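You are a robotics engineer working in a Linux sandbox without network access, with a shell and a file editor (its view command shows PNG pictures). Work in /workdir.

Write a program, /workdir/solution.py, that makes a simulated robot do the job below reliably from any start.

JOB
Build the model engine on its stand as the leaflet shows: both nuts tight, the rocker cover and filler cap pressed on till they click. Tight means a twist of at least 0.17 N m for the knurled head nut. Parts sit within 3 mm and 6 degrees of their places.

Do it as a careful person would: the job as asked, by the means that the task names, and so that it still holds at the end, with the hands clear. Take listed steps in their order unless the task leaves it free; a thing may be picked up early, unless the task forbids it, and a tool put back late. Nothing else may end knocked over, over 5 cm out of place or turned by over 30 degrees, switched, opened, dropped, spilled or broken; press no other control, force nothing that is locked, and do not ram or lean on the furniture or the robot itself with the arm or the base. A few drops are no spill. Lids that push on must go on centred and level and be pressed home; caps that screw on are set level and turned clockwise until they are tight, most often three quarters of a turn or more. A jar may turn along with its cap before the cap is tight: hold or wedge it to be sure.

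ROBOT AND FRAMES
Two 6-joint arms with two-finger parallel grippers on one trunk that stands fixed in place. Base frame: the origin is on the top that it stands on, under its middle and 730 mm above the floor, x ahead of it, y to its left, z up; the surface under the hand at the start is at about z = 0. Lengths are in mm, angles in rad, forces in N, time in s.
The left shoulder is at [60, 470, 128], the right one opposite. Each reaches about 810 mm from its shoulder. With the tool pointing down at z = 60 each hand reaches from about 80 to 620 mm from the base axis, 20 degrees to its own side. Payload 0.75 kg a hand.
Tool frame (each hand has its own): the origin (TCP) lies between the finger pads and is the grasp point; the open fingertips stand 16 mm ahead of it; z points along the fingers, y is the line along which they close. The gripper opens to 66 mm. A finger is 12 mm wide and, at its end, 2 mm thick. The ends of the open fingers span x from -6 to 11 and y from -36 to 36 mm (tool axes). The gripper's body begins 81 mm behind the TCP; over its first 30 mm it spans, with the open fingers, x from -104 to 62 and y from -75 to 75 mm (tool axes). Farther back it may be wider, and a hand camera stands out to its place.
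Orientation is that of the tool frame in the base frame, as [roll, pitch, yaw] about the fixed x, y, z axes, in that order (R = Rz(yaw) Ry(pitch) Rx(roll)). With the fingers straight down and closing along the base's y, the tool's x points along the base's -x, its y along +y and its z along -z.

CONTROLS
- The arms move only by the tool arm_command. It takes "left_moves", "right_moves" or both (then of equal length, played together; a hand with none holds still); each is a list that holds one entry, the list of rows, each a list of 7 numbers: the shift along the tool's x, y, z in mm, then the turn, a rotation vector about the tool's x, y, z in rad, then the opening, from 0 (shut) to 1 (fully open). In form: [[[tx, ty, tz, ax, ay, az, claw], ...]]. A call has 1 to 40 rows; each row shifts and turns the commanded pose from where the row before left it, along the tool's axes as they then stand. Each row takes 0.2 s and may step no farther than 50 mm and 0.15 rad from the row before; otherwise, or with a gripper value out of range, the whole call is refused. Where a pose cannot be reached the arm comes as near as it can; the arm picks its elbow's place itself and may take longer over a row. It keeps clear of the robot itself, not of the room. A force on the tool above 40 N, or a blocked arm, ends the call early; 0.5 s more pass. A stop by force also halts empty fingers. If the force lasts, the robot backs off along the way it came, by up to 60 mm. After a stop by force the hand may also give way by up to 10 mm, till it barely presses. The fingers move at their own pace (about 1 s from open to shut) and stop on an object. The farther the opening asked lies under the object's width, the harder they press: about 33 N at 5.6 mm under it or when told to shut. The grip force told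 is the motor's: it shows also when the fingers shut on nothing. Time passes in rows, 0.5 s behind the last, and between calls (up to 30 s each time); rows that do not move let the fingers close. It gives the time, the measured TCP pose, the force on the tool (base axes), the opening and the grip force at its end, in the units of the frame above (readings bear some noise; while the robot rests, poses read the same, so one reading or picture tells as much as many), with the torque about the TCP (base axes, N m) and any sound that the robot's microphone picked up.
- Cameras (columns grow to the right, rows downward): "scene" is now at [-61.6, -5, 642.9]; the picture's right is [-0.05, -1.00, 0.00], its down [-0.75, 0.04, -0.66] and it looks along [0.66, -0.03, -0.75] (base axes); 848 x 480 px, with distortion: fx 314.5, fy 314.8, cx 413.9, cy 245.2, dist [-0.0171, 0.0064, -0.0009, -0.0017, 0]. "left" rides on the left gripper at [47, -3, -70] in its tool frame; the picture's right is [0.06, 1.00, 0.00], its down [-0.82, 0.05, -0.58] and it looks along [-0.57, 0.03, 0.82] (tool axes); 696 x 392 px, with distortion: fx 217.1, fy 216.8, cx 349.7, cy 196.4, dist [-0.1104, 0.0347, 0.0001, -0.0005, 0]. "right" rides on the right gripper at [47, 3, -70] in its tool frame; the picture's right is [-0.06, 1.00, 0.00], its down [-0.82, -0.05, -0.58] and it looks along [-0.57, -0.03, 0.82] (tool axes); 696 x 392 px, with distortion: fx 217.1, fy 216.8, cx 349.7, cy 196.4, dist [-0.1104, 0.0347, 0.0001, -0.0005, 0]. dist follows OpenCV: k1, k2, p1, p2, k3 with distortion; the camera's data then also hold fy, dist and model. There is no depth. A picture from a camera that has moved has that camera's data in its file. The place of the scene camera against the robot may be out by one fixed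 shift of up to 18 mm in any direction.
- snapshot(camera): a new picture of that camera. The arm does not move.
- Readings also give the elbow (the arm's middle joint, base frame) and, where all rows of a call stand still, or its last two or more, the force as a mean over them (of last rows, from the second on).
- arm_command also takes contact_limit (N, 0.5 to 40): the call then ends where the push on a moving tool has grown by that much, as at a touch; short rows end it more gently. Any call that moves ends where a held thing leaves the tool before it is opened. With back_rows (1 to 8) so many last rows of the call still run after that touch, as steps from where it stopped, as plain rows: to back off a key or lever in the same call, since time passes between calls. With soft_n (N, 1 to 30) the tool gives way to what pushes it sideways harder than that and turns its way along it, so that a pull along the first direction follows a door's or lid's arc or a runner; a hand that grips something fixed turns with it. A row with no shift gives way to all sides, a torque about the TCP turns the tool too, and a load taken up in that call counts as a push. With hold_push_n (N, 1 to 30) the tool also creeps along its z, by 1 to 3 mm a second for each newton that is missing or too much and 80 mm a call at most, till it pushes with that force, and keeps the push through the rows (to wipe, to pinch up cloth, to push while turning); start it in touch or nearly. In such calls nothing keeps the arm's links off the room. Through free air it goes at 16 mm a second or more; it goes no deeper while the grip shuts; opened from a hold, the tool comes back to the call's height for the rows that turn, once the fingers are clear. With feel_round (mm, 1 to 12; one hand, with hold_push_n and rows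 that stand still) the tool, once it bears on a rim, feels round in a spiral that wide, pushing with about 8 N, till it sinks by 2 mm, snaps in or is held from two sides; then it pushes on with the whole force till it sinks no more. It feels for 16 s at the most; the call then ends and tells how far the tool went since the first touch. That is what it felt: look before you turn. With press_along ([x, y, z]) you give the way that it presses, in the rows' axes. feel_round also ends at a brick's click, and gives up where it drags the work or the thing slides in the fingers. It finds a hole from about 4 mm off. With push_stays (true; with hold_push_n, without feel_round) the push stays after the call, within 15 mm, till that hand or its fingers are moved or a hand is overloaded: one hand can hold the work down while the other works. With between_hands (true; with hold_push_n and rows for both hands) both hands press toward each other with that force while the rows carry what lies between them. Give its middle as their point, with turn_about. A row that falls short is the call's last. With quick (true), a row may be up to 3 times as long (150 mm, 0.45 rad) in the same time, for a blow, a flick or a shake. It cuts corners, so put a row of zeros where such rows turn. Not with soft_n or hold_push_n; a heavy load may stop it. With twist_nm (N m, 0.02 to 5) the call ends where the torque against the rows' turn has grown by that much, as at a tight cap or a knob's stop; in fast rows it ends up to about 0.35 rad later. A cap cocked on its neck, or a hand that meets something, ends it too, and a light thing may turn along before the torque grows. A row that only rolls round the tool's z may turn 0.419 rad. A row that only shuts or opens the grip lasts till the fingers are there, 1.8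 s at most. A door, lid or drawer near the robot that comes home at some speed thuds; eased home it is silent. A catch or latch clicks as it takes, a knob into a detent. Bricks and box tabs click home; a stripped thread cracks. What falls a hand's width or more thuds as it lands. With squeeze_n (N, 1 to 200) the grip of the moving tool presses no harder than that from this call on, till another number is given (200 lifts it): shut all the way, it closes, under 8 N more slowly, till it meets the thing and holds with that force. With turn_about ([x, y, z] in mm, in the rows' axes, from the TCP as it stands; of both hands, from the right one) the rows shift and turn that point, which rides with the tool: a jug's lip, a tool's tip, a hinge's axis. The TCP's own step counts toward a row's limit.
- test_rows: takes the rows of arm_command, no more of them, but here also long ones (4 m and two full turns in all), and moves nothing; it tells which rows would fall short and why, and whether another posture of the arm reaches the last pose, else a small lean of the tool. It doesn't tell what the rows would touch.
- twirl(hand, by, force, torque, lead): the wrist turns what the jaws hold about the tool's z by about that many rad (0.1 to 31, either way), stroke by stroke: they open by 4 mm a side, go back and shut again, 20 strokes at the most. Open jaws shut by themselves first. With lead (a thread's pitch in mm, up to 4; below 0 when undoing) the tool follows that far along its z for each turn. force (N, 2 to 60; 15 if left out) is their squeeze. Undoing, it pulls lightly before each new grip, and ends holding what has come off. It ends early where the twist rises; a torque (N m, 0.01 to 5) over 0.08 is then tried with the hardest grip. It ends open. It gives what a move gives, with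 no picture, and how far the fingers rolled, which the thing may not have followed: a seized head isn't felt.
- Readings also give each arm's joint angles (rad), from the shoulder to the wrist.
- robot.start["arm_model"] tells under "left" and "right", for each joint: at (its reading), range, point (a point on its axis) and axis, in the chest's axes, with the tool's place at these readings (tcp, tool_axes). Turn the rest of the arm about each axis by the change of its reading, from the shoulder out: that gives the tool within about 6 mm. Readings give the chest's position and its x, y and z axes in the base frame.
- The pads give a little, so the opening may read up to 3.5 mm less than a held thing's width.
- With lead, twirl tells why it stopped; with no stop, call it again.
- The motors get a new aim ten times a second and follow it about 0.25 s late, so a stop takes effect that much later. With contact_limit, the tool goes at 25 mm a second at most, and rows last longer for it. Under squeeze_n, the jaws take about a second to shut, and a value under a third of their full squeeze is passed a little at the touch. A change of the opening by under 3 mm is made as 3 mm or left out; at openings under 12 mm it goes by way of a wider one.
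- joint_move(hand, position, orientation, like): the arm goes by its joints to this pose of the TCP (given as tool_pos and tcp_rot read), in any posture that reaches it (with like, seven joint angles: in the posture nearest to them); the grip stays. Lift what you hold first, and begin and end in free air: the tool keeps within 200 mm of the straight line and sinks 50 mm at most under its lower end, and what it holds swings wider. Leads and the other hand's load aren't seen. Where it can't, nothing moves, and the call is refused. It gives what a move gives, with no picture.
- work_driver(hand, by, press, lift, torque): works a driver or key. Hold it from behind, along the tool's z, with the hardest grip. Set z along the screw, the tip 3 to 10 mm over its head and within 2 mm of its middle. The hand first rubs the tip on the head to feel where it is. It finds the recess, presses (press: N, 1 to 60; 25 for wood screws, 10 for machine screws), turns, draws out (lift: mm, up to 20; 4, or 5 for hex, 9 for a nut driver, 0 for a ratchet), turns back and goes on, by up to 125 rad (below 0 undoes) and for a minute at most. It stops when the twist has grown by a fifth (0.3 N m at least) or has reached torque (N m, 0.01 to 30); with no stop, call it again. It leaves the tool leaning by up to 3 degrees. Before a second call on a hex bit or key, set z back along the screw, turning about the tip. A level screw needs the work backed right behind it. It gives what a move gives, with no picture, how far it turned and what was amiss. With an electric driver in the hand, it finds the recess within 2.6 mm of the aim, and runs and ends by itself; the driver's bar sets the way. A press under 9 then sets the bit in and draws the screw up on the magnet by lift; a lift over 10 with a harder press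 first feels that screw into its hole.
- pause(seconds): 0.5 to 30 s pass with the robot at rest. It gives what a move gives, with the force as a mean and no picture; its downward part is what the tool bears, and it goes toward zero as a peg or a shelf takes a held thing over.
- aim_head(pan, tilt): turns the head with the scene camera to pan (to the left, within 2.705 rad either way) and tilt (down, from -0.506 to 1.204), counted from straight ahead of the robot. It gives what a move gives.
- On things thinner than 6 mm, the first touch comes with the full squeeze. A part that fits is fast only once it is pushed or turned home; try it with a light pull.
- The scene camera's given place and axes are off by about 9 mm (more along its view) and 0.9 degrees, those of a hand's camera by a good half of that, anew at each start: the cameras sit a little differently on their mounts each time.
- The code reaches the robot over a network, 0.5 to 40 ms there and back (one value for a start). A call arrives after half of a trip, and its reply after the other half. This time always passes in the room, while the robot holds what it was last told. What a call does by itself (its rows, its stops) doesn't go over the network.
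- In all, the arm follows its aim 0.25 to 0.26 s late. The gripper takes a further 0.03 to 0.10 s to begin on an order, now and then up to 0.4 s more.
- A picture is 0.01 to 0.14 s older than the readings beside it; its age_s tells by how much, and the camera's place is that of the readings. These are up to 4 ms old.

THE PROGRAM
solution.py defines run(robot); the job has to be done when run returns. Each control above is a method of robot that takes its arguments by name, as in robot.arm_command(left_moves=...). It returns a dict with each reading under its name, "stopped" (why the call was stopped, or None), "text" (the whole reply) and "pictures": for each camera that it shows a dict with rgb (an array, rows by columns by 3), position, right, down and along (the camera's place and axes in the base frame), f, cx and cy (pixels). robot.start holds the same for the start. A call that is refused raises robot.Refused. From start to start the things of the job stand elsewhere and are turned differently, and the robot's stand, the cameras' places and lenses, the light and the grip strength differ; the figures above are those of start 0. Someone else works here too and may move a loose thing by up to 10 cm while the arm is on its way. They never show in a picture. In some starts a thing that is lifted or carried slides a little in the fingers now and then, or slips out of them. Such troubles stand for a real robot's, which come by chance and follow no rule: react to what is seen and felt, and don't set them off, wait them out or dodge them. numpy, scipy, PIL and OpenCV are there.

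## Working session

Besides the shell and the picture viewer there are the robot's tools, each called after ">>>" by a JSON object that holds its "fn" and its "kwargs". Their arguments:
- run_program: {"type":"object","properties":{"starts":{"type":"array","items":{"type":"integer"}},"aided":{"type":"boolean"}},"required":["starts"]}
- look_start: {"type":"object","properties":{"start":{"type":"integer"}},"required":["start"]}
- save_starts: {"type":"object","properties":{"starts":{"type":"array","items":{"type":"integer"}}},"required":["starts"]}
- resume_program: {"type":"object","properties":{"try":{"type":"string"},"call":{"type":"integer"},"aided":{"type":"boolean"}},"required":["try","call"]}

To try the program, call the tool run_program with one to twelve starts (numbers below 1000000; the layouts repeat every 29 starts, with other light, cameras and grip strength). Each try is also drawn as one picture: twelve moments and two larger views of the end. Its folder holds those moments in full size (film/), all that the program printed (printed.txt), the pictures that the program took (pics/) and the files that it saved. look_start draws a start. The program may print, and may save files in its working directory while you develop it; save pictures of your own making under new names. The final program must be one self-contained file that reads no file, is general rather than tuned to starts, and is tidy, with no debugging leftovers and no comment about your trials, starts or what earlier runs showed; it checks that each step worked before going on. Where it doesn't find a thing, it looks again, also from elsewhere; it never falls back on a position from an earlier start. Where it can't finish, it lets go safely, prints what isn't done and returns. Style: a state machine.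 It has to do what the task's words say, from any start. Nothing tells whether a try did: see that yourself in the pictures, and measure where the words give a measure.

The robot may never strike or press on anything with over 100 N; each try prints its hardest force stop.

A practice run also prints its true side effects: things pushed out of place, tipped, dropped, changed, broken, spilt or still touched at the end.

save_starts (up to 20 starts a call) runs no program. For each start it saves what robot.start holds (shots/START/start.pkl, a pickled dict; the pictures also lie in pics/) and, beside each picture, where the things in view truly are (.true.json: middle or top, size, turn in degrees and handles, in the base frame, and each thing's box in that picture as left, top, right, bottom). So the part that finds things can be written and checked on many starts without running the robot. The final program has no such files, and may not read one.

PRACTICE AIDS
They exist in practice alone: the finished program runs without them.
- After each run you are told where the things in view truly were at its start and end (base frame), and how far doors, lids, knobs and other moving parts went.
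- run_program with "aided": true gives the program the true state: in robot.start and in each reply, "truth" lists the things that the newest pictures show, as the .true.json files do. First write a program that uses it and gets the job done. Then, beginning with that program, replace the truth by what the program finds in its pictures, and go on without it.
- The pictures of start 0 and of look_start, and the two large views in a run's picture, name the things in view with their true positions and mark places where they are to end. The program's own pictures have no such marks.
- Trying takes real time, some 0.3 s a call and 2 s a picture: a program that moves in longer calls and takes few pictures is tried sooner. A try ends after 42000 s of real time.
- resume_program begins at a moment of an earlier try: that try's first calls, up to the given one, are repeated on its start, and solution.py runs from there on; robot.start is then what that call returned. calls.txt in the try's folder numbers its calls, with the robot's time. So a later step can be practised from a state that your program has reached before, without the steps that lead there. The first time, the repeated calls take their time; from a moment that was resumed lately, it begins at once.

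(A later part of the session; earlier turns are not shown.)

```bash
cd /workdir && cat src/i_finding.py src/k_scout.py
```

```text
from h_world import *
# ----------------------------------------------------------------------------
# Finding the board and the parts without knowing where they are
# ----------------------------------------------------------------------------

GASKET_RISERS = 8.5
BOARD_GRID = lattice(np.arange(-150, 151, 10), np.arange(-370, 371, 10), [BOARD_TOP])
CELL = 2.0
CELLS = lattice(np.arange(-280, 261, CELL), np.arange(-490, 491, CELL), [14]).reshape(-1, 491, 3)
LEVEL, LYING, LOOSE = spread((20, 20, 0.4), (0.2, 0.2, 8)), spread((1.5, 20, 20), (12, 2, 0.1)), spread((20, 20, 3), 8)


def find_board(view):
    """The board is the grey rectangle that has the green table all round it."""
    picture, board = view.picture, view.world.board
    into = inverse(view.camera.world)
    xs, ys = np.arange(60, 680, 4), np.arange(-600, 560, 4)
    colour = sample(picture.rgb, picture.project(apply(into, lattice(xs, ys, [BOARD_TOP]))).reshape(len(xs), -1, 2))
    green = colour @ np.float32([-0.5, 1, -0.5]) / (colour.sum(2) + 20)
    green = np.clip(green, *np.percentile(green, (25, 75)))
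    best = []
    for turn in np.arange(-12, 13) * DEG:
        cells = apply(spin(-turn), lattice(np.arange(-220, 221, 4), np.arange(-420, 421, 4), [0]))
        outside = (np.abs(cells[:, :2]) - BOARD_HALF).max(1).reshape(111, -1)
        pattern = np.sign(outside) * (np.abs(outside) < 22)
        pattern -= np.abs(pattern) * pattern.sum() / np.abs(pattern).sum()
        _, score, _, (j, i) = cv2.minMaxLoc(cv2.matchTemplate(green.astype('f4'), pattern.astype('f4'), cv2.TM_CCORR))
        best.append((score, turn, xs[i] + 220, ys[j] + 420))
    _, turn, x, y = max(best)
    return enter(view, board, pose((x, y, 0)) @ spin(turn), spread((20, 20, 0.1), (0.01, 0.01, 3)))


def enter(view, part, seen, sigma):
    """Puts a part into the belief at the pose where a picture shows it."""
    belief = view.world.belief
    part.put(GROUND, seen, sigma)
    relative, slope = belief.between(view.camera, part)
    fit = view.fits[part] = Fit(view.picture, part.shape, relative, slope @ belief.cover @ slope.T, relative,
                                view.others(part), (4, 3, 2, 1.5))
    part.found = bool(fit.share > 0.3)
    if part.found:
        belief.update(slope, fit.weight, fit.pull)
    return part.found


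@dataclass
class Sighting:
    merit: float
    kind: Kind
    world: np.ndarray
    sigma: np.ndarray
    odds: float
    span: float = 0.0   # how many pixels of edge it explains

    @property
    def middle(self):
        return apply(self.world, self.kind.height / 2 * Z)


class Finder:
    """Explains the sharp edges in a picture that belong to nothing known as missing parts."""

    def __init__(self, view):
        self.view, self.world, self.picture, self.eye = view, view.world, view.picture, view.camera.world
        world, picture, board = self.world, self.picture, self.world.board.world
        self.into, self.others = inverse(self.eye), view.others(None)
        grid = apply(self.into @ board, BOARD_GRID)
        grid = grid[picture.shows(grid)]
        if len(grid) > 300:
            world.whites[view.camera] = np.median(sample(picture.rgb, picture.project(grid)[None])[0], 0) + 1
        self.white = world.whites.get(view.camera, np.full(3, 100.0))
        self.scale = picture.focal[0] / (1.15 * self.eye[2, 3])
        self.known = picture.blocked.copy()
        pieces = [apply(board, corners) for corners in FIXTURES.pieces()] + ROBOT.pieces()
        pieces += [apply(board, lattice((x - 3, x + 3), (y - 3, y + 3), (0, BOARD_TOP)))
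                   for x, y in BOARD_HALF * lattice((-1, 1), (-1, 1))]
        for corners in pieces:
            picture.paint(self.known, apply(self.into, corners), round(2.4 + 2 * self.scale))
        for part in world.present():
            self.explain(part)
        self.cells = apply(board, CELLS)
        seen = apply(self.into, self.cells)
        behind = inverse(world.leaflet.world)
        self.pixels = picture.project(seen)
        self.shown = picture.shows(seen) & (length(seen) < 1.7 * self.eye[2, 3] + 20)
        self.shown[self.shown] = ~LEAFLET.shape.hides(apply(behind, self.cells[self.shown]),
                                                      apply(behind, self.eye[:3, 3]), 2 + 3 / self.scale)

    def explain(self, part):
        for corners in part.shape.pieces():
            self.picture.paint(self.known, apply(self.into @ part.world, corners), round(2.4 + 3 * self.scale))

    def bare(self):
        """The cells of the table that this picture shows."""
        return self.shown & (sample(self.known, self.pixels, cv2.INTER_NEAREST) == 0)

    def is_bare(self, place):
        return not sample(self.known, self.picture.project(apply(self.into, [[place]])), cv2.INTER_NEAREST).any()

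    def spots(self, size):
        """Places round which unexplained edges run in all directions, the clearest first."""
        gx, gy = self.picture.slope(1)
        xx, xy, yy = ((a * b).sum(2) for a, b in ((gx, gx), (gx, gy), (gy, gy)))
        sharp = np.sqrt(xx + yy) + 1e-6
        weight = np.clip(sharp - max(0.15, 3 * np.median(sharp)), 0, 1) / sharp ** 2 * (self.known == 0)
        xx, xy, yy = (cv2.GaussianBlur(sample(weight * t, self.pixels) * self.bare(), (0, 0), 0.45 * size / CELL)
                      for t in (xx, xy, yy))
        odd, spots = (xx + yy - np.hypot(xx - yy, 2 * xy)) * np.sqrt(self.scale), []
        peaks = odd * (odd == cv2.dilate(odd, np.ones((7, 7))))
        while len(spots) < 40 and peaks.max() > 0.06:
            column, row = cv2.minMaxLoc(peaks)[3]
            spots.append((float(peaks.max()), self.cells[row, column]))
            cv2.circle(peaks, (column, row), round(size / CELL), 0, -1)
        return spots

    def on_level(self, pixel, height):
        """Where the ray through a pixel meets a level plane."""
        ray = self.eye[:3, :3] @ self.picture.rays(pixel)[0]
        return self.eye[:3, 3] + ray * (height - self.eye[2, 3]) / min(ray[2], -0.01)

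    def attitudes(self, kind, place):
        """The ways in which a part may rest near a place: axes, how firmly they are known, and how likely."""
        headings = [0] if kind.ways == ROUND else np.arange(0, 360 / kind.ways, 7.5) * DEG
        ways = [(rot(heading * Z), LEVEL, 1.0) for heading in headings]
        out, beyond = self.world.edge_near(place)
        if kind.ways == ROUND:
            for heading in np.arange(0, 360, 20) * DEG:
                toppled = np.cos(heading) > 0.7 and beyond > 0
                ways += [(rot((bearing(out) + heading) * Z) @ rot(90 * DEG * Y), LYING, 0.98 if toppled else 0.88)]
            ways += [(rot(np.pi * Y), LEVEL, 0.9)]
        if abs(beyond) < kind.size + 8 and kind.height < 20 and kind.name != 'gasket':
            tilts = (12, 26, 40, 54) if kind.ways == ROUND else (8, 18)
            ways += [(rot(tilt * DEG * cross(Z, out)) @ rot((bearing(out) + heading) * Z), LOOSE, 0.93)
                     for tilt in tilts for heading in headings]
        return ways

    def rested(self, kind, axes, pixel):
        """The pose with these axes that rests on the board or the table, with its middle at a pixel."""
        bulk = (kind.shape.corners - kind.height / 2 * Z) @ axes.T
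        height, slanted = BOARD_TOP / 2 - bulk[:, 2].min(), 0.03 < abs(axes[2, 2]) < 0.998
        for _ in range(2):
            under = self.world.floor_at(self.on_level(pixel, height) + bulk * slanted)
            height = (under - bulk[:, 2]).max() + {'gasket': GASKET_RISERS, 'stand': FEET}.get(kind.name, 0)
        return pose(self.on_level(pixel, height), axes) @ pose(-kind.height / 2 * Z)

    def tint_match(self, kind, relative):
        """How well the colours at a pose are those of a kind, from 0 to 1."""
        paints = kind.shape_at(self.eye @ relative).paints
        points = apply(relative, paints[:, :3])
        shown = ((unit(points) * (paints[:, 3:6] @ relative[:3, :3].T)).sum(1) < -0.25) & self.picture.shows(points)
        if not shown.any():
            return 0.7
        colour = sample(self.picture.rgb, self.picture.project(points[shown])[None])[0] / self.white + 0.01
        chroma, tint = colour / colour.sum(1)[:, None] - 1 / 3, paints[shown, 6:]
        alike = np.exp(-(length(unit(chroma) - unit(tint)) / 0.5) ** 2)
        alike *= np.clip(length(chroma) / (0.35 * length(tint) + 1e-9), 0, 1)
        alike = np.where(tint.any(1), alike, np.exp(-(length(chroma) / 0.08) ** 2))
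        return np.maximum(alike, 0.7 * ((colour * self.white).min(1) > 200)).mean()

    def rib_match(self, kind, ribs, relative):
        """Tells the ends of a lying part apart: 1 where the shade changes more at its ribs than at the other end."""
        if ribs is None:
            return 1.0
        facing = 6.5 * apply(spin(bearing(inverse(relative)[:3, 3])), ring(18)[np.arange(-2, 3)])
        low, high = (sample(self.picture.rgb, self.picture.project(apply(relative, facing + heights[:, None, None] * Z)))
                     for heights in np.r_[ribs, kind.height - ribs] + [[-0.8], [0.8]])
        here, there = np.abs(high - low).reshape(2, -1).mean(1) + 2
        return min(1.0, here / (1.6 * there))

    def judge(self, guess, turning=10):
        """Draws a guessed sighting onto the picture, turning it by about so many degrees at most, and rates it."""
        kind, start = guess.kind, self.into @ guess.world
        shape = kind.shape_at(guess.world)
        doubt = np.diag(np.minimum(np.hypot(guess.sigma, spread(2, 0.7)), spread(5, turning)) ** 2)
        fit = Fit(self.picture, shape, start, doubt, start, self.others, (4, 3, 3, 2, 1.5))
        if not fit.share:
            return replace(guess, merit=0.0, span=0.0)
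        whole = fit.count / max(len(Outline(self.picture, shape, fit.relative, ()).points), fit.count)
        looks = self.tint_match(kind, fit.relative) * self.rib_match(kind, shape.ribs, fit.relative)
        turn = rotvec(start[:3, :3].T @ fit.relative[:3, :3]) * (guess.sigma[3:] > 3 * DEG)
        middle = self.picture.project(apply(fit.relative, kind.height / 2 * Z))
        gaps = np.minimum(length(np.diff(fit.outline.pixels, axis=0)), 2.5 * fit.outline.scale[1:])
        found = replace(guess, merit=fit.share * guess.odds * np.sqrt(looks * whole), span=gaps @ fit.hits[1:],
                       world=self.rested(kind, guess.world[:3, :3] @ rot(turn), middle))
        found.fit, found.info = fit, (fit.share, looks, whole, found.span)  # DEBUG
        return found

    def sight(self, kinds, place):
        """The best explanations of what shows at a place."""
        trials, sightings = [], []
        pixel = self.picture.project(apply(self.into, place))
        scale = self.picture.focal[0] / length(place - self.eye[:3, 3])
        for kind in kinds:
            radius = (0.8 * max(kind.size, kind.height / 2) + 8) * scale
            step = max(2.0, 2 * scale, radius / 14)
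            shifts = lattice(*[np.arange(-radius, radius + 1, step)] * 2)
            shifts = shifts[length(shifts) <= 1.05 * radius]
            for axes, sigma, odds in self.attitudes(kind, place):
                outline = Outline(self.picture, kind.shape_at(axes), self.into @ self.rested(kind, axes, pixel), ())
                if len(outline.points) >= 30:
                    pick = np.unique(np.linspace(0, len(outline.points) - 1, 50).astype(int))
                    scores = outline.scores(outline.pixels[pick] + shifts[:, None], pick, round(step / 2))
                    guess = self.rested(kind, axes, pixel + shifts[scores.argmax()])
                    tint = 0.2 + 0.8 * np.sqrt(self.tint_match(kind, self.into @ guess))
                    trials.append(Sighting(scores.max() * odds * tint, kind, guess, sigma, odds))
        trials.sort(key=lambda trial: -trial.merit)
        for kind in kinds:
            sightings += [self.judge(trial) for trial in [trial for trial in trials if trial.kind is kind][:6]
                          if trial.merit > max(0.6 * trials[0].merit, 0.15)]
        return sightings


def ranked(sightings):
    """The best first, where those that explain less of the picture than others count for less."""
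    most = max([sighting.span for sighting in sightings], default=0) + 1e-6
    return sorted((replace(sighting, merit=sighting.merit * np.sqrt(sighting.span / most)) for sighting in sightings),
                  key=lambda sighting: -sighting.merit)
from j_plan import *
# ----------------------------------------------------------------------------
# Looking about: the survey, the arms' calibration, and the search for parts
# ----------------------------------------------------------------------------


@dataclass(eq=False)
class Lead:
    """Something unexplained, and from where it was seen."""
    strength: float
    place: np.ndarray
    eye: np.ndarray


class Scout:
    def __init__(self, world):
        self.world, self.leads, self.blanks = world, [], []
        self.unseen = np.ones(CELLS.shape[:2], np.float32)

    def missing(self, large=False):
        parts = [part for part in [self.world.stand] + self.world.parts if not part.found]
        return list(dict.fromkeys(part.kind for part in parts if not large or part.kind.ways != ROUND))

    def adopt(self, view, sighting):
        world = self.world
        part = next(part for part in [world.stand] + world.parts if part.kind is sighting.kind and not part.found)
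        sigma = sighting.sigma
        if np.ptp(world.floor_at(apply(sighting.world, part.kind.shape.corners))):
            sigma = np.hypot(sigma, spread((0, 0, 1.5), (1.2, 1.2, 0)))
        if enter(view, part, sighting.world, sigma):
            into = inverse(part.world)
            self.leads = [lead for lead in self.leads if not part.kind.shape.hides(
                apply(into, [lead.place + 15 * unit(lead.place - lead.eye)]), apply(into, lead.eye), 6)[0]]
        return part

    def survey(self, pan):
        """Finds the board, the leaflet and the large parts with the scene camera."""
        world = self.world
        world.robot.aim_head(pan=pan, tilt=1.0)
        data = world.robot.snapshot(camera='scene')['pictures']['scene']
        world.scene.put(GROUND, camera_pose(data), spread((7, 7, 11), 0.7))
        view = View(world, world.scene, data)
        if not (view.track(world.board) if world.board.found else find_board(view)):
            return
        world.leaflet.put(world.board, pose((178, 0, 0)), spread((10, 25, 1), (0.1, 1, 1.5)))
        for part in world.present() + [world.leaflet]:
            if part.kind.ways != ROUND:
                view.track(part)
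        finder = Finder(view)
        for size, least in ((50, 0.5), (30, 0.38)):
            for _, place in finder.spots(size)[:16]:
                if self.missing(True) and finder.is_bare(place):
                    for best in ranked(finder.sight(self.missing(True), place))[:1]:
                        if best.merit > least and (part := self.adopt(view, best)).found:
                            finder.explain(part)

    def calibrate(self, arm):
        """Learns an arm's errors by looking at known parts in several postures; tells in how many it saw them."""
        world, shoulder, seen = self.world, arm.linkage.shoulder, 0
        near = min((part for part in world.present() if part.name in ('stand', 'block', 'head')),
                   key=lambda part: length(part.middle - shoulder))
        for part, turn, lean, height in ((near, -70, 0, 150), (near, 60, 0, 135), (world.stand, 100, 25, 190),
                                         (world.stand, 0, 20, 190), (world.stand, -100, 25, 190)):
            out = unit((part.middle - shoulder) * (1, 1, 0))
            axes = rot(bearing(out) * Z) @ rot(-lean * DEG * Y) @ rot(turn * DEG * Z) @ DOWN
            place = part.middle * (1, 1, 0) + height * (Z - 0.7 * np.tan(lean * DEG) * out)
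            fly(world, arm, lifted(arm, pose(place, axes)))
            seen += any(fit.good for fit in world.look(arm, (part, SHIFTED)).fits.values())
            if not turn:
                world.check_mount(arm, world.robot.snapshot(camera=arm.side)['pictures'][arm.side])
        return seen

    def note(self, finder):
        """Keeps what a picture leaves unexplained, and what it shows to be bare."""
        self.unseen *= 1 - finder.bare() * (0.6 if finder.view.camera is self.world.scene else 0.9)
        for strength, place in finder.spots(20):
            if all(length(place - old) > 18 for old in self.blanks + [lead.place for lead in self.leads]):
                self.leads.append(Lead(strength, place, finder.eye[:3, 3]))

    def begin_search(self):
        park(self.world)
        self.leads, self.blanks = [], []
        self.unseen[:] = 1
        self.note(Finder(self.world.look(None, (self.world.board, None))))

    def next_place(self):
        """The nearest clear lead; failing that, the place that has been seen least."""
        world = self.world
        clear = [lead for lead in self.leads if lead.strength > 0.2]
        if clear:
            return max(clear, key=lambda lead: lead.place[1] + 300 * min(lead.strength, 0.35)).place
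        cells = apply(world.board.world, CELLS)
        beyond = np.maximum((np.abs(CELLS[..., :2]) - BOARD_HALF).max(2), 0)
        chance = self.unseen * (Relief(world).clearance(cells) > 8) * np.exp(-(beyond / 70) ** 2)
        chance = cv2.GaussianBlur(chance, (0, 0), 12 / CELL)
        faint = max(self.leads, key=lambda lead: lead.strength, default=None)
        if faint and faint.strength > 0.25 * chance.max():
            return faint.place
        return cells[np.unravel_index(chance.argmax(), chance.shape)]

    def inspect(self, place):
        """Looks at a place, from several sides where in doubt, and adopts the missing part that is there."""
        world, finders, guesses, best = self.world, [], [], None
        self.leads = [lead for lead in self.leads if length(lead.place - place) > 10]
        self.unseen[length(apply(world.board.world, CELLS) - place) < 20] *= 0.3
        crowded = any(length(lead.place - place) < 90 and lead.strength > 0.2 for lead in self.leads)
        for least, margin in ((0.55, 0.12), (0.36, 0.06), (0.33, 0)):
            lowest = 55 if best and best.kind.height < 40 and not crowded else 85
            view = visit(world, place, (world.board, None), lowest=lowest, unlike=[old.eye[:3, 3] for old in finders])
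            if not view:
                break
            finder = Finder(view)
            finders.append(finder)
            spots = [spot for _, spot in finder.spots(20) if length(spot - place) < 25]
            guesses += ranked(finder.sight(self.missing(), spots[0] if spots else place))[:5]
            guesses = ranked([agreed(finders, guess) for guess in guesses]) if finders[1:] else guesses
            if not guesses or (guesses[0].merit < 0.3 and not spots):
                break
            best = guesses[0]
            rivals = [guess.merit for guess in guesses if length(guess.middle - best.middle) < 15
                      and (guess.kind is not best.kind or guess.world[:3, 2] @ best.world[:3, 2] < 0.85)]
            print('   sight', [(g.kind.name, round(tilt_of(g.world) / DEG), round(float(g.merit), 2)) for g in guesses[:4]])  # DEBUG
            if best.merit >= max(least, max(rivals, default=0) + margin) and (best.sigma is LEVEL or finders[1:]):
                if self.adopt(view, best).found:
                    return self.note(Finder(view))
        self.blanks.append(place)
        for finder in finders[:1]:
            self.note(finder)


def agreed(finders, guess):
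    """A sighting as several pictures rate it together."""
    verdicts = [finder.judge(guess, 3) for finder in finders]
    return replace(verdicts[-1], merit=np.mean([verdict.merit for verdict in verdicts]),
                   span=sum(verdict.span for verdict in verdicts))
```

```bash
cd /workdir && cat src/j_plan.py
```

```text
from i_finding import *
# ----------------------------------------------------------------------------
# Room for the hand, and ways through the air
# ----------------------------------------------------------------------------

PALM_POINTS = PALM.filling(14)
PARKED = {'left': pose((270, 380, 230), DOWN), 'right': pose((300, -400, 230), DOWN)}


@cache
def hand_points(width):
    return np.vstack([finger_points(width, -1, 3), finger_points(width, 1, 3), PALM_POINTS])


class Relief:
    """The height of everything on the table, in cells of 1 mm, widened by several margins."""

    CORNER, CELLS = np.array([-100.0, -700.0]), (850, 1400)
    MARGINS = (1, 3, 7, 14)
    CLUTTER = lattice((250, 400), (-700, 700), [150])

    def __init__(self, world, without=None):
        board = [lattice(*np.outer(BOARD_HALF, (-1, 1)), [BOARD_TOP]), self.CLUTTER] + FIXTURES.pieces()
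        pieces = [apply(world.board.world, corners) for corners in board] + ROBOT.pieces()
        pieces += [apply(part.world, corners) for part in world.present() + [world.leaflet] if part is not without
                   for corners in part.kind.shape.pieces()]
        heights = np.zeros(self.CELLS, np.int16)
        for corners in sorted(pieces, key=lambda corners: corners[:, 2].max()):
            hull = cv2.convexHull((corners[:, 1::-1] - self.CORNER[::-1]).round().astype(np.int32))
            cv2.fillConvexPoly(heights, hull, round(corners[:, 2].max()))
        self.maps = [cv2.dilate(heights, cv2.getStructuringElement(cv2.MORPH_ELLIPSE, (2 * m + 1,) * 2))
                     for m in self.MARGINS]

    def cells(self, points):
        cells = np.clip((points[..., :2] - self.CORNER + 0.5).astype(int), 0, np.array(self.CELLS) - 1)
        return cells[..., 0], cells[..., 1]

    def room(self, points, shyness=1.0):
        """The widest margin that the points keep; shyness is the share of it that they need below them too."""
        cells = self.cells(points)
        for margin, heights in zip(self.MARGINS[::-1], self.maps[::-1]):
            if (points[..., 2] - shyness * margin > heights[cells] - 0.6).all():
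                return margin
        return 0

    def clearance(self, points):
        """How far points lie from the nearest thing that stands on the board or the table."""
        return cv2.distanceTransform((self.maps[0] <= BOARD_TOP).astype(np.uint8), cv2.DIST_L2, 5)[self.cells(points)]


def awkwardness(arm, relief, tool, rise, points):
    """A cost for working at a pose and coming to it from above; infinite where that can't be done."""
    if tool[2, 2] > -0.6 or abs(tool[2, 1]) > 0.35:
        return np.inf
    strain = arm.strain(pose(rise * Z) @ tool)
    if strain > 1:
        return np.inf
    strain = max(strain, arm.strain(tool))
    room = relief.room(apply(tool, points) + 3 * Z, np.clip((TIP - points[:, 2] - 8) / 40, 0, 1))
    if strain > 1 or not room:
        return np.inf
    return 2 * strain ** 2 + 3 / room + 0.1 * abs(arm.tool.motors_for(tool)[5]) + 3 * abs(tool[2, 1])


def lifted(arm, tool, height=0):
    """The pose raised to a height, and drawn in towards the shoulder as far as it takes to reach it."""
    tool = pose(max(height - tool[2, 3], 0) * Z) @ tool
    wrist = apply(tool, -arm.linkage.links[2] * Z) - arm.linkage.shoulder
    beyond = length(wrist[:2]) - np.sqrt(max((arm.WRIST_REACH - 0.5) ** 2 - wrist[2] ** 2, 0))
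    return pose(-max(beyond, 0) * unit(wrist * (1, 1, 0))) @ tool


def air_way(arm, relief, goal, points):
    """Motor angles that go up as far as needed, across and down to the goal."""
    here, best = arm.tool.world, None
    for height in np.arange(min(here[2, 3], goal[2, 3]), 330, 25):
        up, over = lifted(arm, here, height), lifted(arm, goal, height)
        shares = np.linspace(0, 1, 6)
        rise = [arm.tool.motors_for(blend(here, up, s)) for s in shares]
        fall = [arm.tool.motors_for(blend(over, goal, s)) for s in shares]
        way = np.vstack([rise[:-1], np.linspace(rise[-1], fall[0], 50), fall[1:]])
        tools = np.array([arm.tool.world_at(q) for q in way])
        rooms = [relief.room(apply(tool, points)) for tool in tools[5:-5]]
        cost = np.mean(1 / (np.array(rooms) + 0.01)) + height / 5000
        if best is None or cost < best[0]:
            best = cost, way, tools
        if min(rooms) == relief.MARGINS[-1]:
            break
    _, way, tools = best
    steps = np.array([twist_of(inverse(a) @ b) for a, b in zip(tools, tools[1:])])
    rows = np.r_[0, np.cumsum(np.maximum(length(steps[:, :3]) / 40, length(steps[:, 3:]) / 0.13) + 1e-6)]
    ticks = np.arange(int(rows[-1]) + 3)
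    ticks = np.cumsum(np.minimum(np.minimum(ticks + 1, ticks[::-1] + 0.4), 2.4))
    return np.array([np.interp(ticks / ticks[-1] * rows[-1], rows, q) for q in way.T]).T


def fly(world, arm, goal):
    """Takes a hand, with what it holds, through the air to a pose."""
    held = next((part for part in world.present() if part.parent is arm.tool), None)
    points = hand_points(round(max(arm.width, arm.opening)))
    if held:
        points = np.vstack([points, apply(held.local, held.kind.shape.filling(10))])
    arm.follow(air_way(arm, Relief(world, held), goal, points), 1)


def park(world, but=None):
    for arm in world.arms:
        if arm is not but and length((arm.tool.world - PARKED[arm.side])[:3, 3]) > 45:
            fly(world, arm, PARKED[arm.side])


def viewpoint(world, place, lowest=85, unlike=(), subject=None):
    """An arm and a pose from which its camera sees a place from close by, and not from where it was seen before."""
    options, relief = [], Relief(world)
    screens = [(part.kind.shape, inverse(part.world)) for part in world.present()
               if part is not subject and length(part.middle - place) < 160]
    around = place + 12 * ring(6)
    for arm in world.arms:
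        for turn, lean, height in lattice((0, -50, 50, -100, 100, -140, 140), (0, 20, 35), lowest + np.r_[0, 30, 80]):
            axes = rot(bearing(place - arm.linkage.shoulder) * Z) @ rot(-lean * DEG * Y) @ rot(turn * DEG * Z) @ DOWN
            tool = lifted(arm, pose(place + height * Z - axes @ (-0.15 * height, 0, height) * (1, 1, 0), axes))
            eye = (tool @ arm.camera.local)[:3, 3]
            cost = awkwardness(arm, relief, tool, 0, hand_points(WIDEST) + 15 * Z) + length(eye - place) / 50
            cost += lean / 60 + length((tool - arm.tool.world)[:3, 3]) / 700 + abs(turn) / 300
            cost += sum(3 * shape.hides(apply(into, around), apply(into, eye), 0).mean() for shape, into in screens)
            cost += sum(5 * max(0.7 - length(unit(eye - place) - unit(old - place)), 0) for old in unlike)
            options.append((cost, arm, tool))
    cost, arm, tool = min(options, key=lambda option: option[0])
    return (arm, tool) if cost < np.inf else (None, None)


def visit(world, place, *focus, **how):
    """Looks at a place with a hand's camera; gives nothing where none can get there."""
    arm, tool = viewpoint(world, place, **how)
    if arm:
        park(world, arm)
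        arm.opening = WIDEST
        fly(world, arm, tool)
        return world.look(arm, *focus)


# ----------------------------------------------------------------------------
# Planning how to take a part and where to put it
# ----------------------------------------------------------------------------


@dataclass(eq=False)
class Grasp:
    tool: np.ndarray    # the tool's pose in the part's frame
    cost: float


def grasps_of(kind, leans):
    """The hand leans about the line of closing; beyond 30 degrees it takes a part by the very tips."""
    grasps = []
    for lean in np.multiply(leans, DEG):
        depth = (kind.pinch - kind.lowest - 5 * abs(np.sin(lean))) / np.cos(lean) if abs(lean) < 31 * DEG else 5.0
        tool = pose(kind.pinch * Z, DOWN @ rot(lean * Y)) @ pose((-2.5, 0, depth - TIP))
        grasps.append(Grasp(tool, 3 * abs(lean)))
    return grasps


def opening_for(kind):
    return min(kind.width + (10 if kind.name == 'head' else 14), WIDEST)


@dataclass
class Move:
    """A part's way from one pose to another in one grip."""
    cost: float = np.inf
    arm: Arm = None
    grasp: Grasp = None
    start: np.ndarray = None
    goal: np.ndarray = None
    mounts: bool = False


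def cheapest(moves):
    return min(moves, key=lambda move: move.cost, default=Move())


class Planner:
    def __init__(self, world, part, seat):
        self.world, self.part, self.kind, self.seat = world, part, part.kind, seat
        self.relief = Relief(world, part)
        self.grasps = grasps_of(part.kind, (0, 10, -10, 20, -20, 30, -30))

    def easiest(self, arm, grasp, choices, opening, rise):
        """Of some poses of the part, each with a cost of its own, the easiest in a grasp."""
        best = np.inf, None
        for cost, place in choices:
            if cost + 0.25 < best[0]:
                cost += awkwardness(arm, self.relief, place @ grasp.tool, rise, hand_points(opening))
                best = (cost, place) if cost < best[0] else best
        return best

    def takings(self, start, grasps):
        """The ways to pick the part up from a pose."""
        if self.kind.ways == ROUND and abs(start[2, 2]) < 0.99:
            start = start @ spin(bearing(start[2]))
        choices = [(0, start @ turn) for turn in self.kind.alike]
        for arm, grasp in product(self.world.arms, grasps):
            cost, place = self.easiest(arm, grasp, choices, opening_for(self.kind), 40)
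            if cost < np.inf:
                yield Move(cost, arm, grasp, place)

    @cached_property
    def mountings(self):
        kind = self.kind
        choices = [(0, self.seat @ pose(kind.rest * Z) @ turn) for turn in kind.alike]
        return {(arm, grasp): self.easiest(arm, grasp, choices, kind.width + 7, kind.depth - kind.rest + 13)
                for arm, grasp in product(self.world.arms, self.grasps)}

    def direct(self, start):
        moves = []
        for move in self.takings(start, self.grasps):
            cost, goal = self.mountings[move.arm, move.grasp]
            moves.append(replace(move, cost=move.cost + cost + move.grasp.cost, goal=goal, mounts=True))
        return cheapest(moves)

    def free_places(self):
        places = apply(self.world.board.world, BOARD_GRID)
        to_edge = (BOARD_HALF - np.abs(BOARD_GRID[:, :2])).min(1)
        room, chosen = np.minimum(self.relief.clearance(places), to_edge + 10) - self.kind.size, []
        while len(chosen) < 8 and room.max() > 28:
            chosen.append(places[room.argmax()])
            room[length(places - chosen[-1]) < 75] = 0
        return chosen

    def resting(self, place, tilt):
        """The part's poses at a place, with a tilt, for all headings."""
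        axes = rot(tilt * Y)
        tilted = pose(-(self.kind.shape.corners @ axes.T)[:, 2].min() * Z - axes[0, 2] * self.kind.pinch * X, axes)
        return [pose(place) @ spin(heading * DEG) @ tilted for heading in range(0, 360, 15)]

    def set_down(self, takings, choices):
        choices, best = sorted(choices, key=lambda choice: choice[0]), Move()
        for move in takings:
            if move.cost < best.cost:
                cost, goal = self.easiest(move.arm, move.grasp, choices, opening_for(self.kind), 40)
                if goal is not None:
                    cost += sum(4 * (1 + (end @ move.grasp.tool)[2, 2]) for end in (move.start, goal))
                    best = cheapest([best, replace(move, cost=move.cost + cost, goal=goal)])
        return best

    def detour(self):
        """A move that stands the part up where it can be mounted from, or else lays it where it can be stood up."""
        kind, places = self.kind, self.free_places()
        round_grasps = grasps_of(kind, np.arange(-180, 180, 7.5))
        takings = list(self.takings(self.part.world, round_grasps if kind.ways == ROUND else self.grasps))
        foot = length(kind.shape.corners[kind.shape.corners[:, 2] < 1, :2]).min()
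        slack = min(0.35 * np.arctan2(foot, kind.height / 2), 15 * DEG)
        upright = []
        for place in places:
            onward = self.direct(pose(place) @ spin(bearing(self.seat[:3, 0]))).cost
            for share in (0, 0.5, -0.5, 1, -1) if kind.ways == ROUND else [0]:
                upright += [(onward + 1.5 * abs(share) + length(place - self.part.middle) / 600, goal)
                            for goal in self.resting(place, share * slack)]
        move = self.set_down(takings, upright)
        if move.cost < 9 or kind.ways != ROUND:
            return move
        halfway = grasps_of(kind, (45, -45))
        lying = [(2 * cheapest(self.takings(goal, halfway)).cost, goal) for place in places
                 for goal in self.resting(place, 90 * DEG)]
        laid = self.set_down(takings, lying + [(cost, goal @ spin(np.pi)) for cost, goal in lying])
        return cheapest([move, replace(laid, cost=laid.cost + 6)])

    def next_move(self):
        if tilt_of(self.part.world) < 7 * DEG:
            move = self.direct(self.part.world)
            if move.cost < 6 or self.kind.name in ('gasket', 'radiator'):
                return move
            return cheapest([move, self.detour()])
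        return self.detour()


def over_nut(seat, roll):
    """The tool's pose for turning a nut."""
    return seat @ pose((7 + TIP) * Z) @ spin(roll) @ pose(NIL, DOWN)


def turning_strain(arm, seat):
    outward = bearing(seat[:3, 3] - arm.linkage.shoulder) - bearing(seat[:3, 0])
    return arm.strain(pose(10 * Z) @ over_nut(seat, outward))


def stand_move(world):
    """A small shift of the stand, where the large parts and the nuts could not be reached on it otherwise."""
    stand, needs = world.stand, []
    for part in world.present():
        if part.kind.host == 'stand' and part.kind.ways != ROUND:
            planner = Planner(world, part, None)
            over = pose(part.kind.seats[0]) @ pose((part.kind.depth + 15) * Z)
            needs.append([(move.arm, over @ turn @ move.grasp.tool) for turn in part.kind.alike
                          for move in planner.takings(part.world, planner.grasps)])

    def strain(place):
        strains = [min(arm.strain(place @ tool) for arm, tool in need) for need in needs if need]
        return max(strains + [min(turning_strain(arm, place @ pose((x, 0, HEAD_TOP))) for arm in world.arms)
                              for x in STUDS])

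    now = strain(stand.world)
    if now < 0.85:
        return Move()
    planner, choices, bulk = Planner(world, stand, None), [], STAND.shape.filling(10)
    level = pose((*stand.world[:2, 3], BOARD_TOP)) @ spin(bearing(stand.world[:3, 0]))
    for shift, turn in product(np.vstack([r * ring(12) for r in (20, 32, 44, 60, 80)]), (0, 12, -12, 24, -24)):
        goal = pose(shift) @ level @ spin(turn * DEG)
        if planner.relief.room(apply(goal, bulk), 0) >= 7 and strain(goal) < min(now - 0.1, 0.9):
            overhang = (world.floor_at(apply(goal, STAND.shape.corners[:8])) == 0).any()
            choices.append((4 * strain(goal) ** 2 + length(shift) / 40 + abs(turn) / 25 + overhang
                            + 5 * (length(shift) > 45), goal))
    planner.relief = Relief(world)
    takings = list(planner.takings(stand.world, planner.grasps))
    planner.relief = Relief(world, stand)
    return planner.set_down(takings, choices)
```

```bash
cd /workdir && cat src/l_handling.py src/m_job.py
```

```text
from k_scout import *
# ----------------------------------------------------------------------------
# Handling one part
# ----------------------------------------------------------------------------

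SLID = spread(3, 6)


class Setback(Exception):
    """A step did not work out."""


class Handling:
    TRIES = ((0, 0), (0, 0), (1.8, 0), (-1.8, 0), (0, 1.8), (0, -1.8), (3.2, 0), (-3.2, 0))

    def __init__(self, world, part, move, seat):
        self.world, self.part, self.kind, self.move, self.arm = world, part, part.kind, move, move.arm
        self.host, self.spot = world.named(part.kind.host or 'stand'), pose(seat)
        self.pinch = np.eye(4)

    @property
    def seat(self):
        return self.host.world @ self.spot

    def jolted(self):
        """The stand is light, and any touch may have moved it."""
        self.world.stand.loosen(spread((0.7, 0.7, 0.05), (0.05, 0.05, 0.4)))

    def rise(self, by):
        here = self.arm.tool.world
        self.arm.go(lifted(self.arm, here, here[2, 3] + by), 12, 1)

    def grip_pose(self):
        tool = self.kind.most_like(self.part.world, self.move.start) @ self.move.grasp.tool
        tips = apply(tool, np.vstack([hand_points(self.kind.width), hand_points(opening_for(self.kind))]))
        return pose(max((self.world.floor_at(tips) + 1.5 - tips[:, 2]).max(), 0) * Z) @ tool

    def reach(self):
        """Brings the open hand over the part, and tells whether it still lies there."""
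        arm, part = self.arm, self.part
        park(self.world, arm)
        arm.opening, planned = opening_for(self.kind), self.grip_pose()
        clear = max(self.kind.height - self.kind.lowest, 18)
        fly(self.world, arm, lifted(arm, pose((clear + 35) * Z) @ planned))
        leeway = spread(4, 3) if self.kind.ways == ROUND else SHIFTED
        seen = self.world.look(arm, (part, leeway)).shows(part)
        if length((self.grip_pose() - planned)[:3, 3]) > 15:
            return False
        arm.go(lifted(arm, pose((clear + (8 if seen else 20)) * Z) @ self.grip_pose()), still=1)
        part.found = self.world.look(arm, (part, leeway)).shows(part)
        return part.found and length((self.grip_pose() - planned)[:3, 3]) < 15

    def take(self):
        arm, part, kind = self.arm, self.part, self.kind
        arm.go(pose(8 * Z) @ self.grip_pose(), 10, 1)
        self.world.look(arm, (part, spread(2, 1)))
        goal, aim = self.grip_pose(), NIL
        arm.go(goal, 4)
        for _ in range(3):
            miss = (arm.tool.world - goal)[:3, 3]
            if length(miss[:2]) < 1.8 and abs(miss[2]) < 2:
                break
            aim = aim - 0.5 * miss
            arm.come_down(pose(aim) @ goal)
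        ideal = inverse(goal) @ part.world
        arm.jaws(0, kind.squeeze)
        if not -4.5 < arm.width - kind.width < 2.5:
            arm.jaws(opening_for(kind))
            self.rise(40)
            part.found = False
            raise Setback(f'the fingers did not close on the {kind.name}')
        part.hand_to(arm.tool)
        self.pinch, arm.heard = inverse(part.local) @ pose(12 * Z), ''
        part.loosen(spread((0.7, 1.5, 0.5), (1, 1, 1.5)), self.pinch)
        part.pin(arm.tool, ideal, spread((50, 0.2, 50), (1, 90, 0.4)), self.pinch)
        self.world.look(arm, (part, spread(2, 4)))
        self.rise(18 if kind is STAND else 35)
        self.watch()

    def watch(self, *others):
        """Sees whether the part is still in the hand, and how it sits there."""
        if self.arm.width < self.kind.width - 7:
            raise Setback(f'the {self.kind.name} slipped out of the fingers')
        self.part.loosen(spread((0.2, 0.03, 0.2), (0.1, 0.5, 0.05)), self.pinch)
        return self.world.look(self.arm, (self.part, SLID), *others)

    def sink(self, height, target, stride=12):
        """Goes straight down till a height has fallen to a target, or something bears the hand."""
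        arm = self.arm
        for _ in range(14):
            before = height()
            step = min(before - target, stride)
            if step < 1:
                break
            arm.creep(pose(-step * self.seat[:3, 2]) @ arm.tool.world, 5)
            if before - height() < step - 3 or arm.force[2] > 9:
                break
        return height()

    def release(self, parent, opening):
        self.part.hand_to(parent)
        self.arm.jaws(opening)

    def set_down(self):
        arm, part, move = self.arm, self.part, self.move
        goal = self.kind.most_like(move.goal, move.goal @ move.grasp.tool @ part.local)
        over = lifted(arm, pose((12 if self.kind is STAND else 22) * Z) @ goal @ inverse(part.local))
        if self.kind is STAND:
            arm.go(over, 8, 1)
        else:
            fly(self.world, arm, over)
        self.watch()
        arm.go(pose(5 * Z) @ goal @ inverse(part.local), 6)
        self.sink(lambda: part.world[2, 3] - goal[2, 3], -2, 4)
        self.release(GROUND, opening_for(self.kind))
        lying = tilt_of(goal) > 45 * DEG
        settled = pose(NIL, rot(swing(part.world[:3, 2], unit(part.world[:3, 2] * (1, 1, 0)) if lying else Z))) @ part.world
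        settled[:3, 3] = *part.world[:2, 3], goal[2, 3] if lying else BOARD_TOP
        part.put(GROUND, settled, spread(2, 4) if lying else spread((3, 3, 0.5), (0.4, 0.4, 2)))
        self.rise(45)
        part.found = self.world.look(arm, (part, spread(4, 2))).shows(part)

    def height(self):
        return (inverse(self.seat) @ self.part.world)[2, 3]

    def over_seat(self, height):
        """The tool's pose that holds the part at a height over its seat."""
        planned = self.move.goal @ self.move.grasp.tool @ self.part.local
        return self.kind.most_like(self.seat, planned) @ pose(height * Z) @ inverse(self.part.local)

    def miss(self):
        """How far the part's underside is off to the side of its seat, and by how much it is turned."""
        ideal = self.kind.most_like(self.seat, self.part.world) @ pose(self.height() * Z)
        return (self.part.world - ideal)[:3, 3], rotvec(self.part.world[:3, :3] @ ideal[:3, :3].T)[2]

    def watch_seat(self):
        return self.watch((self.world.stand, NUDGED), (self.host, None))

    def carry(self):
        """Brings the part over its seat, and finds that with the hand's camera."""
        arm, world, depth = self.arm, self.world, self.kind.depth
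        fly(world, arm, lifted(arm, self.over_seat(depth + 30)))
        if not any(map(self.watch_seat().shows, (world.stand, self.host))):
            if not any(world.look(eye, (world.stand, SHIFTED)).shows(world.stand) for eye in (None, arm)):
                raise Setback('the stand is not where it was')
            fly(world, arm, lifted(arm, self.over_seat(depth + 30)))
            self.watch_seat()
        if self.kind.size > 60:
            for side in (-55, 55):
                arm.go(lifted(arm, pose(side * self.seat[:3, 1]) @ self.over_seat(depth + 22)), still=1)
                self.watch_seat()
            arm.go(lifted(arm, self.over_seat(depth + 22)))
        arm.go(self.over_seat(depth + 12), 10, 1)
        self.watch_seat()
        if self.kind.size > 60:
            world.look(None, (self.part, None))

    def align(self, offset):
        """Holds the part just over its seat, so far off to the side."""
        shift, turn = offset, 0.0
        for attempt in range(6):
            goal = self.over_seat(self.kind.depth + 3.5)
            self.arm.come_down(pose(shift + goal[:3, 3], rot(turn * Z) @ goal[:3, :3]))
            self.watch_seat()
            aside, twist = self.miss()
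            print('   align', aside, round(twist / DEG, 1), round(self.height() - self.kind.depth, 1))  # DEBUG
            if length(aside - offset) + 0.7 * self.kind.size * abs(twist) < 0.8 + 0.15 * attempt:
                break
            astray = inverse(goal) @ self.arm.tool.world
            shift = shift - 0.6 * ((self.arm.tool.world - goal) @ self.part.local[:, 3] - np.r_[offset, 0])[:3] * (1, 1, 0)
            turn -= 0.6 * (goal[:3, :3] @ rotvec(astray[:3, :3]))[2]

    def press_home(self):
        """Presses ever harder till the part clicks or is down, and tells whether it is."""
        for force in (6, 14, 22, 29):
            if self.kind.clicks and 'snap' in self.arm.heard:
                break
            if length(self.miss()[0]) > 5:
                return False
            self.arm.press(-force * self.seat[:3, 2], self.part.local[:3, 3])
            print('   press', force, round(self.height(), 1), self.miss()[0], self.arm.force)  # DEBUG
            if not self.kind.clicks and (self.height() < 1.5 or force > 20):
                break
        return 'snap' in self.arm.heard if self.kind.clicks else self.height() < 4

    def slide_in(self):
        """Lets the part down onto its seat, and tells whether it went all the way."""
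        kind = self.kind
        height = self.sink(self.height, max(kind.depth - 7, 1))
        print('   peck', round(height - kind.depth, 1), self.miss()[0], self.arm.force)  # DEBUG
        if height > kind.depth - 4 and not kind.clicks:
            return False
        for _ in range(3):
            height = self.sink(self.height, kind.rest - 0.5)
            if height < kind.rest + 3:
                break
        print('   down', round(height - kind.rest, 1), self.miss()[0], self.arm.force)  # DEBUG
        if not kind.rest and not self.press_home():
            return False
        self.jolted()
        self.watch_seat()
        return kind.clicks or (self.height() < kind.rest + 4 and length(self.miss()[0]) < 4.5)

    def insert(self):
        for along, across in self.TRIES:
            self.align(self.arm.tool.world[:3, :3] @ (along, across, 0) * (1, 1, 0))
            if self.slide_in():
                self.release(self.host, self.kind.width + 8)
                resting = self.kind.most_like(self.spot, self.part.local)
                self.part.put(self.host, resting, spread((0.4, 0.4, 0.2 + self.kind.rest / 3), 0.4))
                return
            self.jolted()
            self.rise(self.kind.depth + 10 - self.height())
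            self.watch_seat()
        raise Setback(f'the {self.kind.name} would not go onto its seat')

    def push_piston(self):
        """Pushes the piston down its bore with the shut fingertips."""
        arm, crown = self.arm, self.kind.height
        tip = pose((3.5, 0, TIP))
        self.rise(24)
        arm.opening = 0.0

        def height():
            return (inverse(self.seat) @ arm.tool.world @ tip)[2, 3]

        def over(level):
            return pose(apply(self.seat, level * Z), arm.tool.world[:3, :3]) @ inverse(tip)

        arm.jaws(0)
        shift = NIL
        for _ in range(3):
            goal = over(self.kind.rest + crown + 4)
            arm.come_down(pose(shift) @ goal)
            miss = (arm.tool.world - goal)[:3, 3] * (1, 1, 0)
            if length(miss) < 1.5:
                break
            shift = shift - 0.6 * miss
        for _ in range(3):
            if self.sink(height, crown + 0.5) < crown + 3:
                break
        print('   pushed', round(height() - crown, 1), arm.force)  # DEBUG
        if height() > crown + 2.5:
            arm.press(-15 * self.seat[:3, 2], tip[:3, 3])
            print('   pushed', round(height() - crown, 1), arm.force)  # DEBUG
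        self.part.put(self.host, self.spot, spread((0.3, 0.3, 1.5), 0.4))
        return height() < crown + 5

    def take_nut(self, roll, squeeze):
        """Turns the open hand back, centres it on the nut and closes it."""
        arm, shift = self.arm, NIL
        if arm.roll(roll):
            raise Stopped(arm.reply['stopped'])
        self.jolted()
        self.world.look(arm, (self.world.stand, NUDGED), (self.part, None))
        for _ in range(4):
            goal = over_nut(self.seat, bearing((inverse(self.seat) @ arm.tool.world)[:3, 0]) + np.pi)
            miss = (arm.tool.world - goal)[:3, 3]
            if length(miss[:2]) < 1.1 and -2 < miss[2] < 1.5:
                break
            arm.come_down(pose(shift) @ goal)
            shift = shift - 0.5 * (arm.tool.world - goal)[:3, 3]
        arm.jaws(0, squeeze)
        if arm.width < self.kind.width - 6:
            raise Setback('the fingers did not close on the nut')

    def stroke(self):
        """Runs the nut down by most of a turn in a light grip, and tells whether it met resistance."""
        self.take_nut(-2.7, 8)
        stopped = self.arm.roll(2.7, twist_nm=0.07)
        print('   stroke', self.arm.motors[5], self.arm.moment, self.arm.width, (inverse(self.seat) @ self.arm.tool.world)[:3, 3])  # DEBUG
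        self.arm.jaws(self.kind.width + 8)
        return bool(stopped)

    def tighten(self):
        """Turns the nut in small steps in the hardest grip, and tells whether it got tight."""
        arm, twists = self.arm, [0.0]
        self.take_nut(-2.0, 200)
        arm.press(-5 * self.seat[:3, 2], TIP * Z)
        while arm.aim[5] < 1.0 and np.mean(twists[-2:]) < TIGHT and twists[-1] > max(twists) - 0.15:
            if arm.roll(arm.aim[5] + np.clip(1.2 * (TIGHT - twists[-1]), 0.05, 0.3)):
                break
            twists.append(arm.moment[2])
        print('   tighten', twists)  # DEBUG
        arm.roll(arm.aim[5] - 0.15)
        arm.jaws(self.kind.width + 8)
        return max(twists) >= TIGHT - 0.03


TIGHT = 0.32  # N m as read: what is asked for, a margin, and the wrist's own friction
from l_handling import *
# ----------------------------------------------------------------------------
# The job, as a state machine: each state does one thing and names the next
# ----------------------------------------------------------------------------


class Job:
    MOST_SETBACKS, MOST_MOVES, MOST_PLACES, MOST_STROKES = 5, 10, 45, 16

    def __init__(self, robot):
        self.robot, self.world = robot, World(robot)
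        self.scout = Scout(self.world)
        self.steps = [(kind, seat) for kind in KINDS for seat in kind.seats]
        self.handling, self.trouble = None, ''
        self.setbacks = self.moves = self.strokes = 0

    def run(self, state):
        while state:
            try:
                state = state()
            except (Setback, Stopped, self.robot.Refused) as trouble:
                print('Setback:', trouble)
                self.trouble, self.setbacks = str(trouble), self.setbacks + 1
                if state == self.finish:
                    break
                state = self.recover if self.setbacks <= self.MOST_SETBACKS else self.finish
        if self.steps:
            print(f'Stopped because {self.trouble}. Not done:', ', '.join(kind.name for kind, _ in self.steps))
        else:
            print('The engine is built.')

    def give_up(self, trouble):
        self.trouble = trouble
        return self.finish

    def survey(self):
        for arm in self.world.arms:
            arm.take_aim(arm.linkage.angles(PARKED[arm.side]))
        for pan in (0.0, 0.25, -0.25):
            self.scout.survey(pan)
            if self.world.stand.found and self.world.named('radiator').found:
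                break
        return self.calibrate if self.world.stand.found else self.give_up('the stand was not found')

    def calibrate(self):
        for arm in self.world.arms:
            if not arm.calibrated:
                park(self.world, arm)
                if self.scout.calibrate(arm) < 4:
                    raise Setback(f'the {arm.side} camera did not see the parts')
                arm.calibrated = True
        return self.search

    def search(self):
        self.scout.begin_search()
        for _ in range(self.MOST_PLACES):
            if self.scout.missing():
                self.scout.inspect(self.scout.next_place())
        if not self.loose_parts():
            raise Setback(f'no {self.steps[0][0].name} was found')
        return self.choose

    def loose_parts(self):
        return [part for part in self.world.present() if part.kind is self.steps[0][0] and not part.mounted]

    def choose(self):
        if not self.steps:
            return self.finish
        world, (kind, seat) = self.world, self.steps[0]
        if not self.loose_parts():
            return self.search
        self.moves += 1
        if self.moves > self.MOST_MOVES:
            return self.give_up(f'the {kind.name} could not be brought to its place')
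        part, move = world.stand, stand_move(world) if kind is KINDS[0] and self.moves < 4 else Move()
        if not move.arm:
            place = world.named(kind.host).world @ pose(seat)
            for part in sorted(self.loose_parts(), key=lambda part: (round(tilt_of(part.world)), part.middle[0])):
                move = Planner(world, part, place).next_move()
                if move.arm:
                    break
            else:
                return self.give_up(f'the {kind.name} is out of reach')
        self.handling = Handling(world, part, move, seat)
        return self.pick

    def pick(self):
        handling = self.handling
        if not handling.reach():
            return self.choose if handling.part.found else self.search
        handling.take()
        return self.insert if handling.move.mounts else self.set_down

    def set_down(self):
        self.handling.set_down()
        return self.choose if self.handling.part.found else self.search

    def insert(self):
        self.handling.carry()
        self.handling.insert()
        self.handling.part.mounted, self.strokes = True, 0
        return self.fasten()

    def fasten(self):
        return {'piston': self.push, 'nut': self.screw}.get(self.handling.kind.name, self.check)

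    def push(self):
        if not self.handling.push_piston():
            raise Setback('the piston stuck in its bore')
        return self.check

    def screw(self):
        self.strokes += 1
        if self.strokes > self.MOST_STROKES:
            return self.give_up('the nut did not get tight')
        return self.tighten if self.handling.stroke() or self.strokes >= 8 else self.screw

    def tighten(self):
        return self.check if self.handling.tighten() else self.screw

    def check(self):
        """Sees from above that the part sits in its place."""
        world, handling, part = self.world, self.handling, self.handling.part
        handling.rise(45)
        handling.jolted()
        focus = (world.stand, NUDGED), (part, None)
        view = world.look(handling.arm, *focus)
        if not view.shows(part):
            top = apply(part.world, part.kind.height * Z)
            view = visit(world, top, *focus, lowest=60, unlike=[view.camera.world[:3, 3]], subject=part)
        print('   seated', view and view.shows(part), twist_of(inverse(handling.spot) @ part.local)[:5] * (1, 1, 1, 57, 57))  # DEBUG
        self.steps.pop(0)
        self.handling, self.setbacks, self.moves = None, 0, 0
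        return self.choose

    def recover(self):
        """Frees the hands after a setback, and takes the job up again where it stands."""
        if not all(arm.calibrated for arm in self.world.arms):
            return self.calibrate if self.world.stand.found else self.survey
        handling = self.handling
        if handling is None:
            return self.search
        arm, part = handling.arm, handling.part
        arm.read(self.robot.pause(seconds=1.0))
        if part.held and arm.width > part.kind.width - 7:
            handling.rise(15)
            return self.insert if handling.move.mounts else self.set_down
        if part.held:
            part.hand_to(GROUND)
            part.found = False
        arm.jaws(part.kind.width + 8)
        if part.mounted:
            return self.fasten()
        handling.rise(30)
        return self.choose if part.found else self.search

    def finish(self):
        """Puts down what is still in a hand, and takes the hands clear."""
        handling = self.handling
        if handling and handling.part.held:
            handling.move = replace(handling.move, goal=handling.move.start)
            handling.set_down()
        if self.world.board.found:
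            park(self.world)


def run(robot):
    job = Job(robot)
    job.run(job.survey)
```

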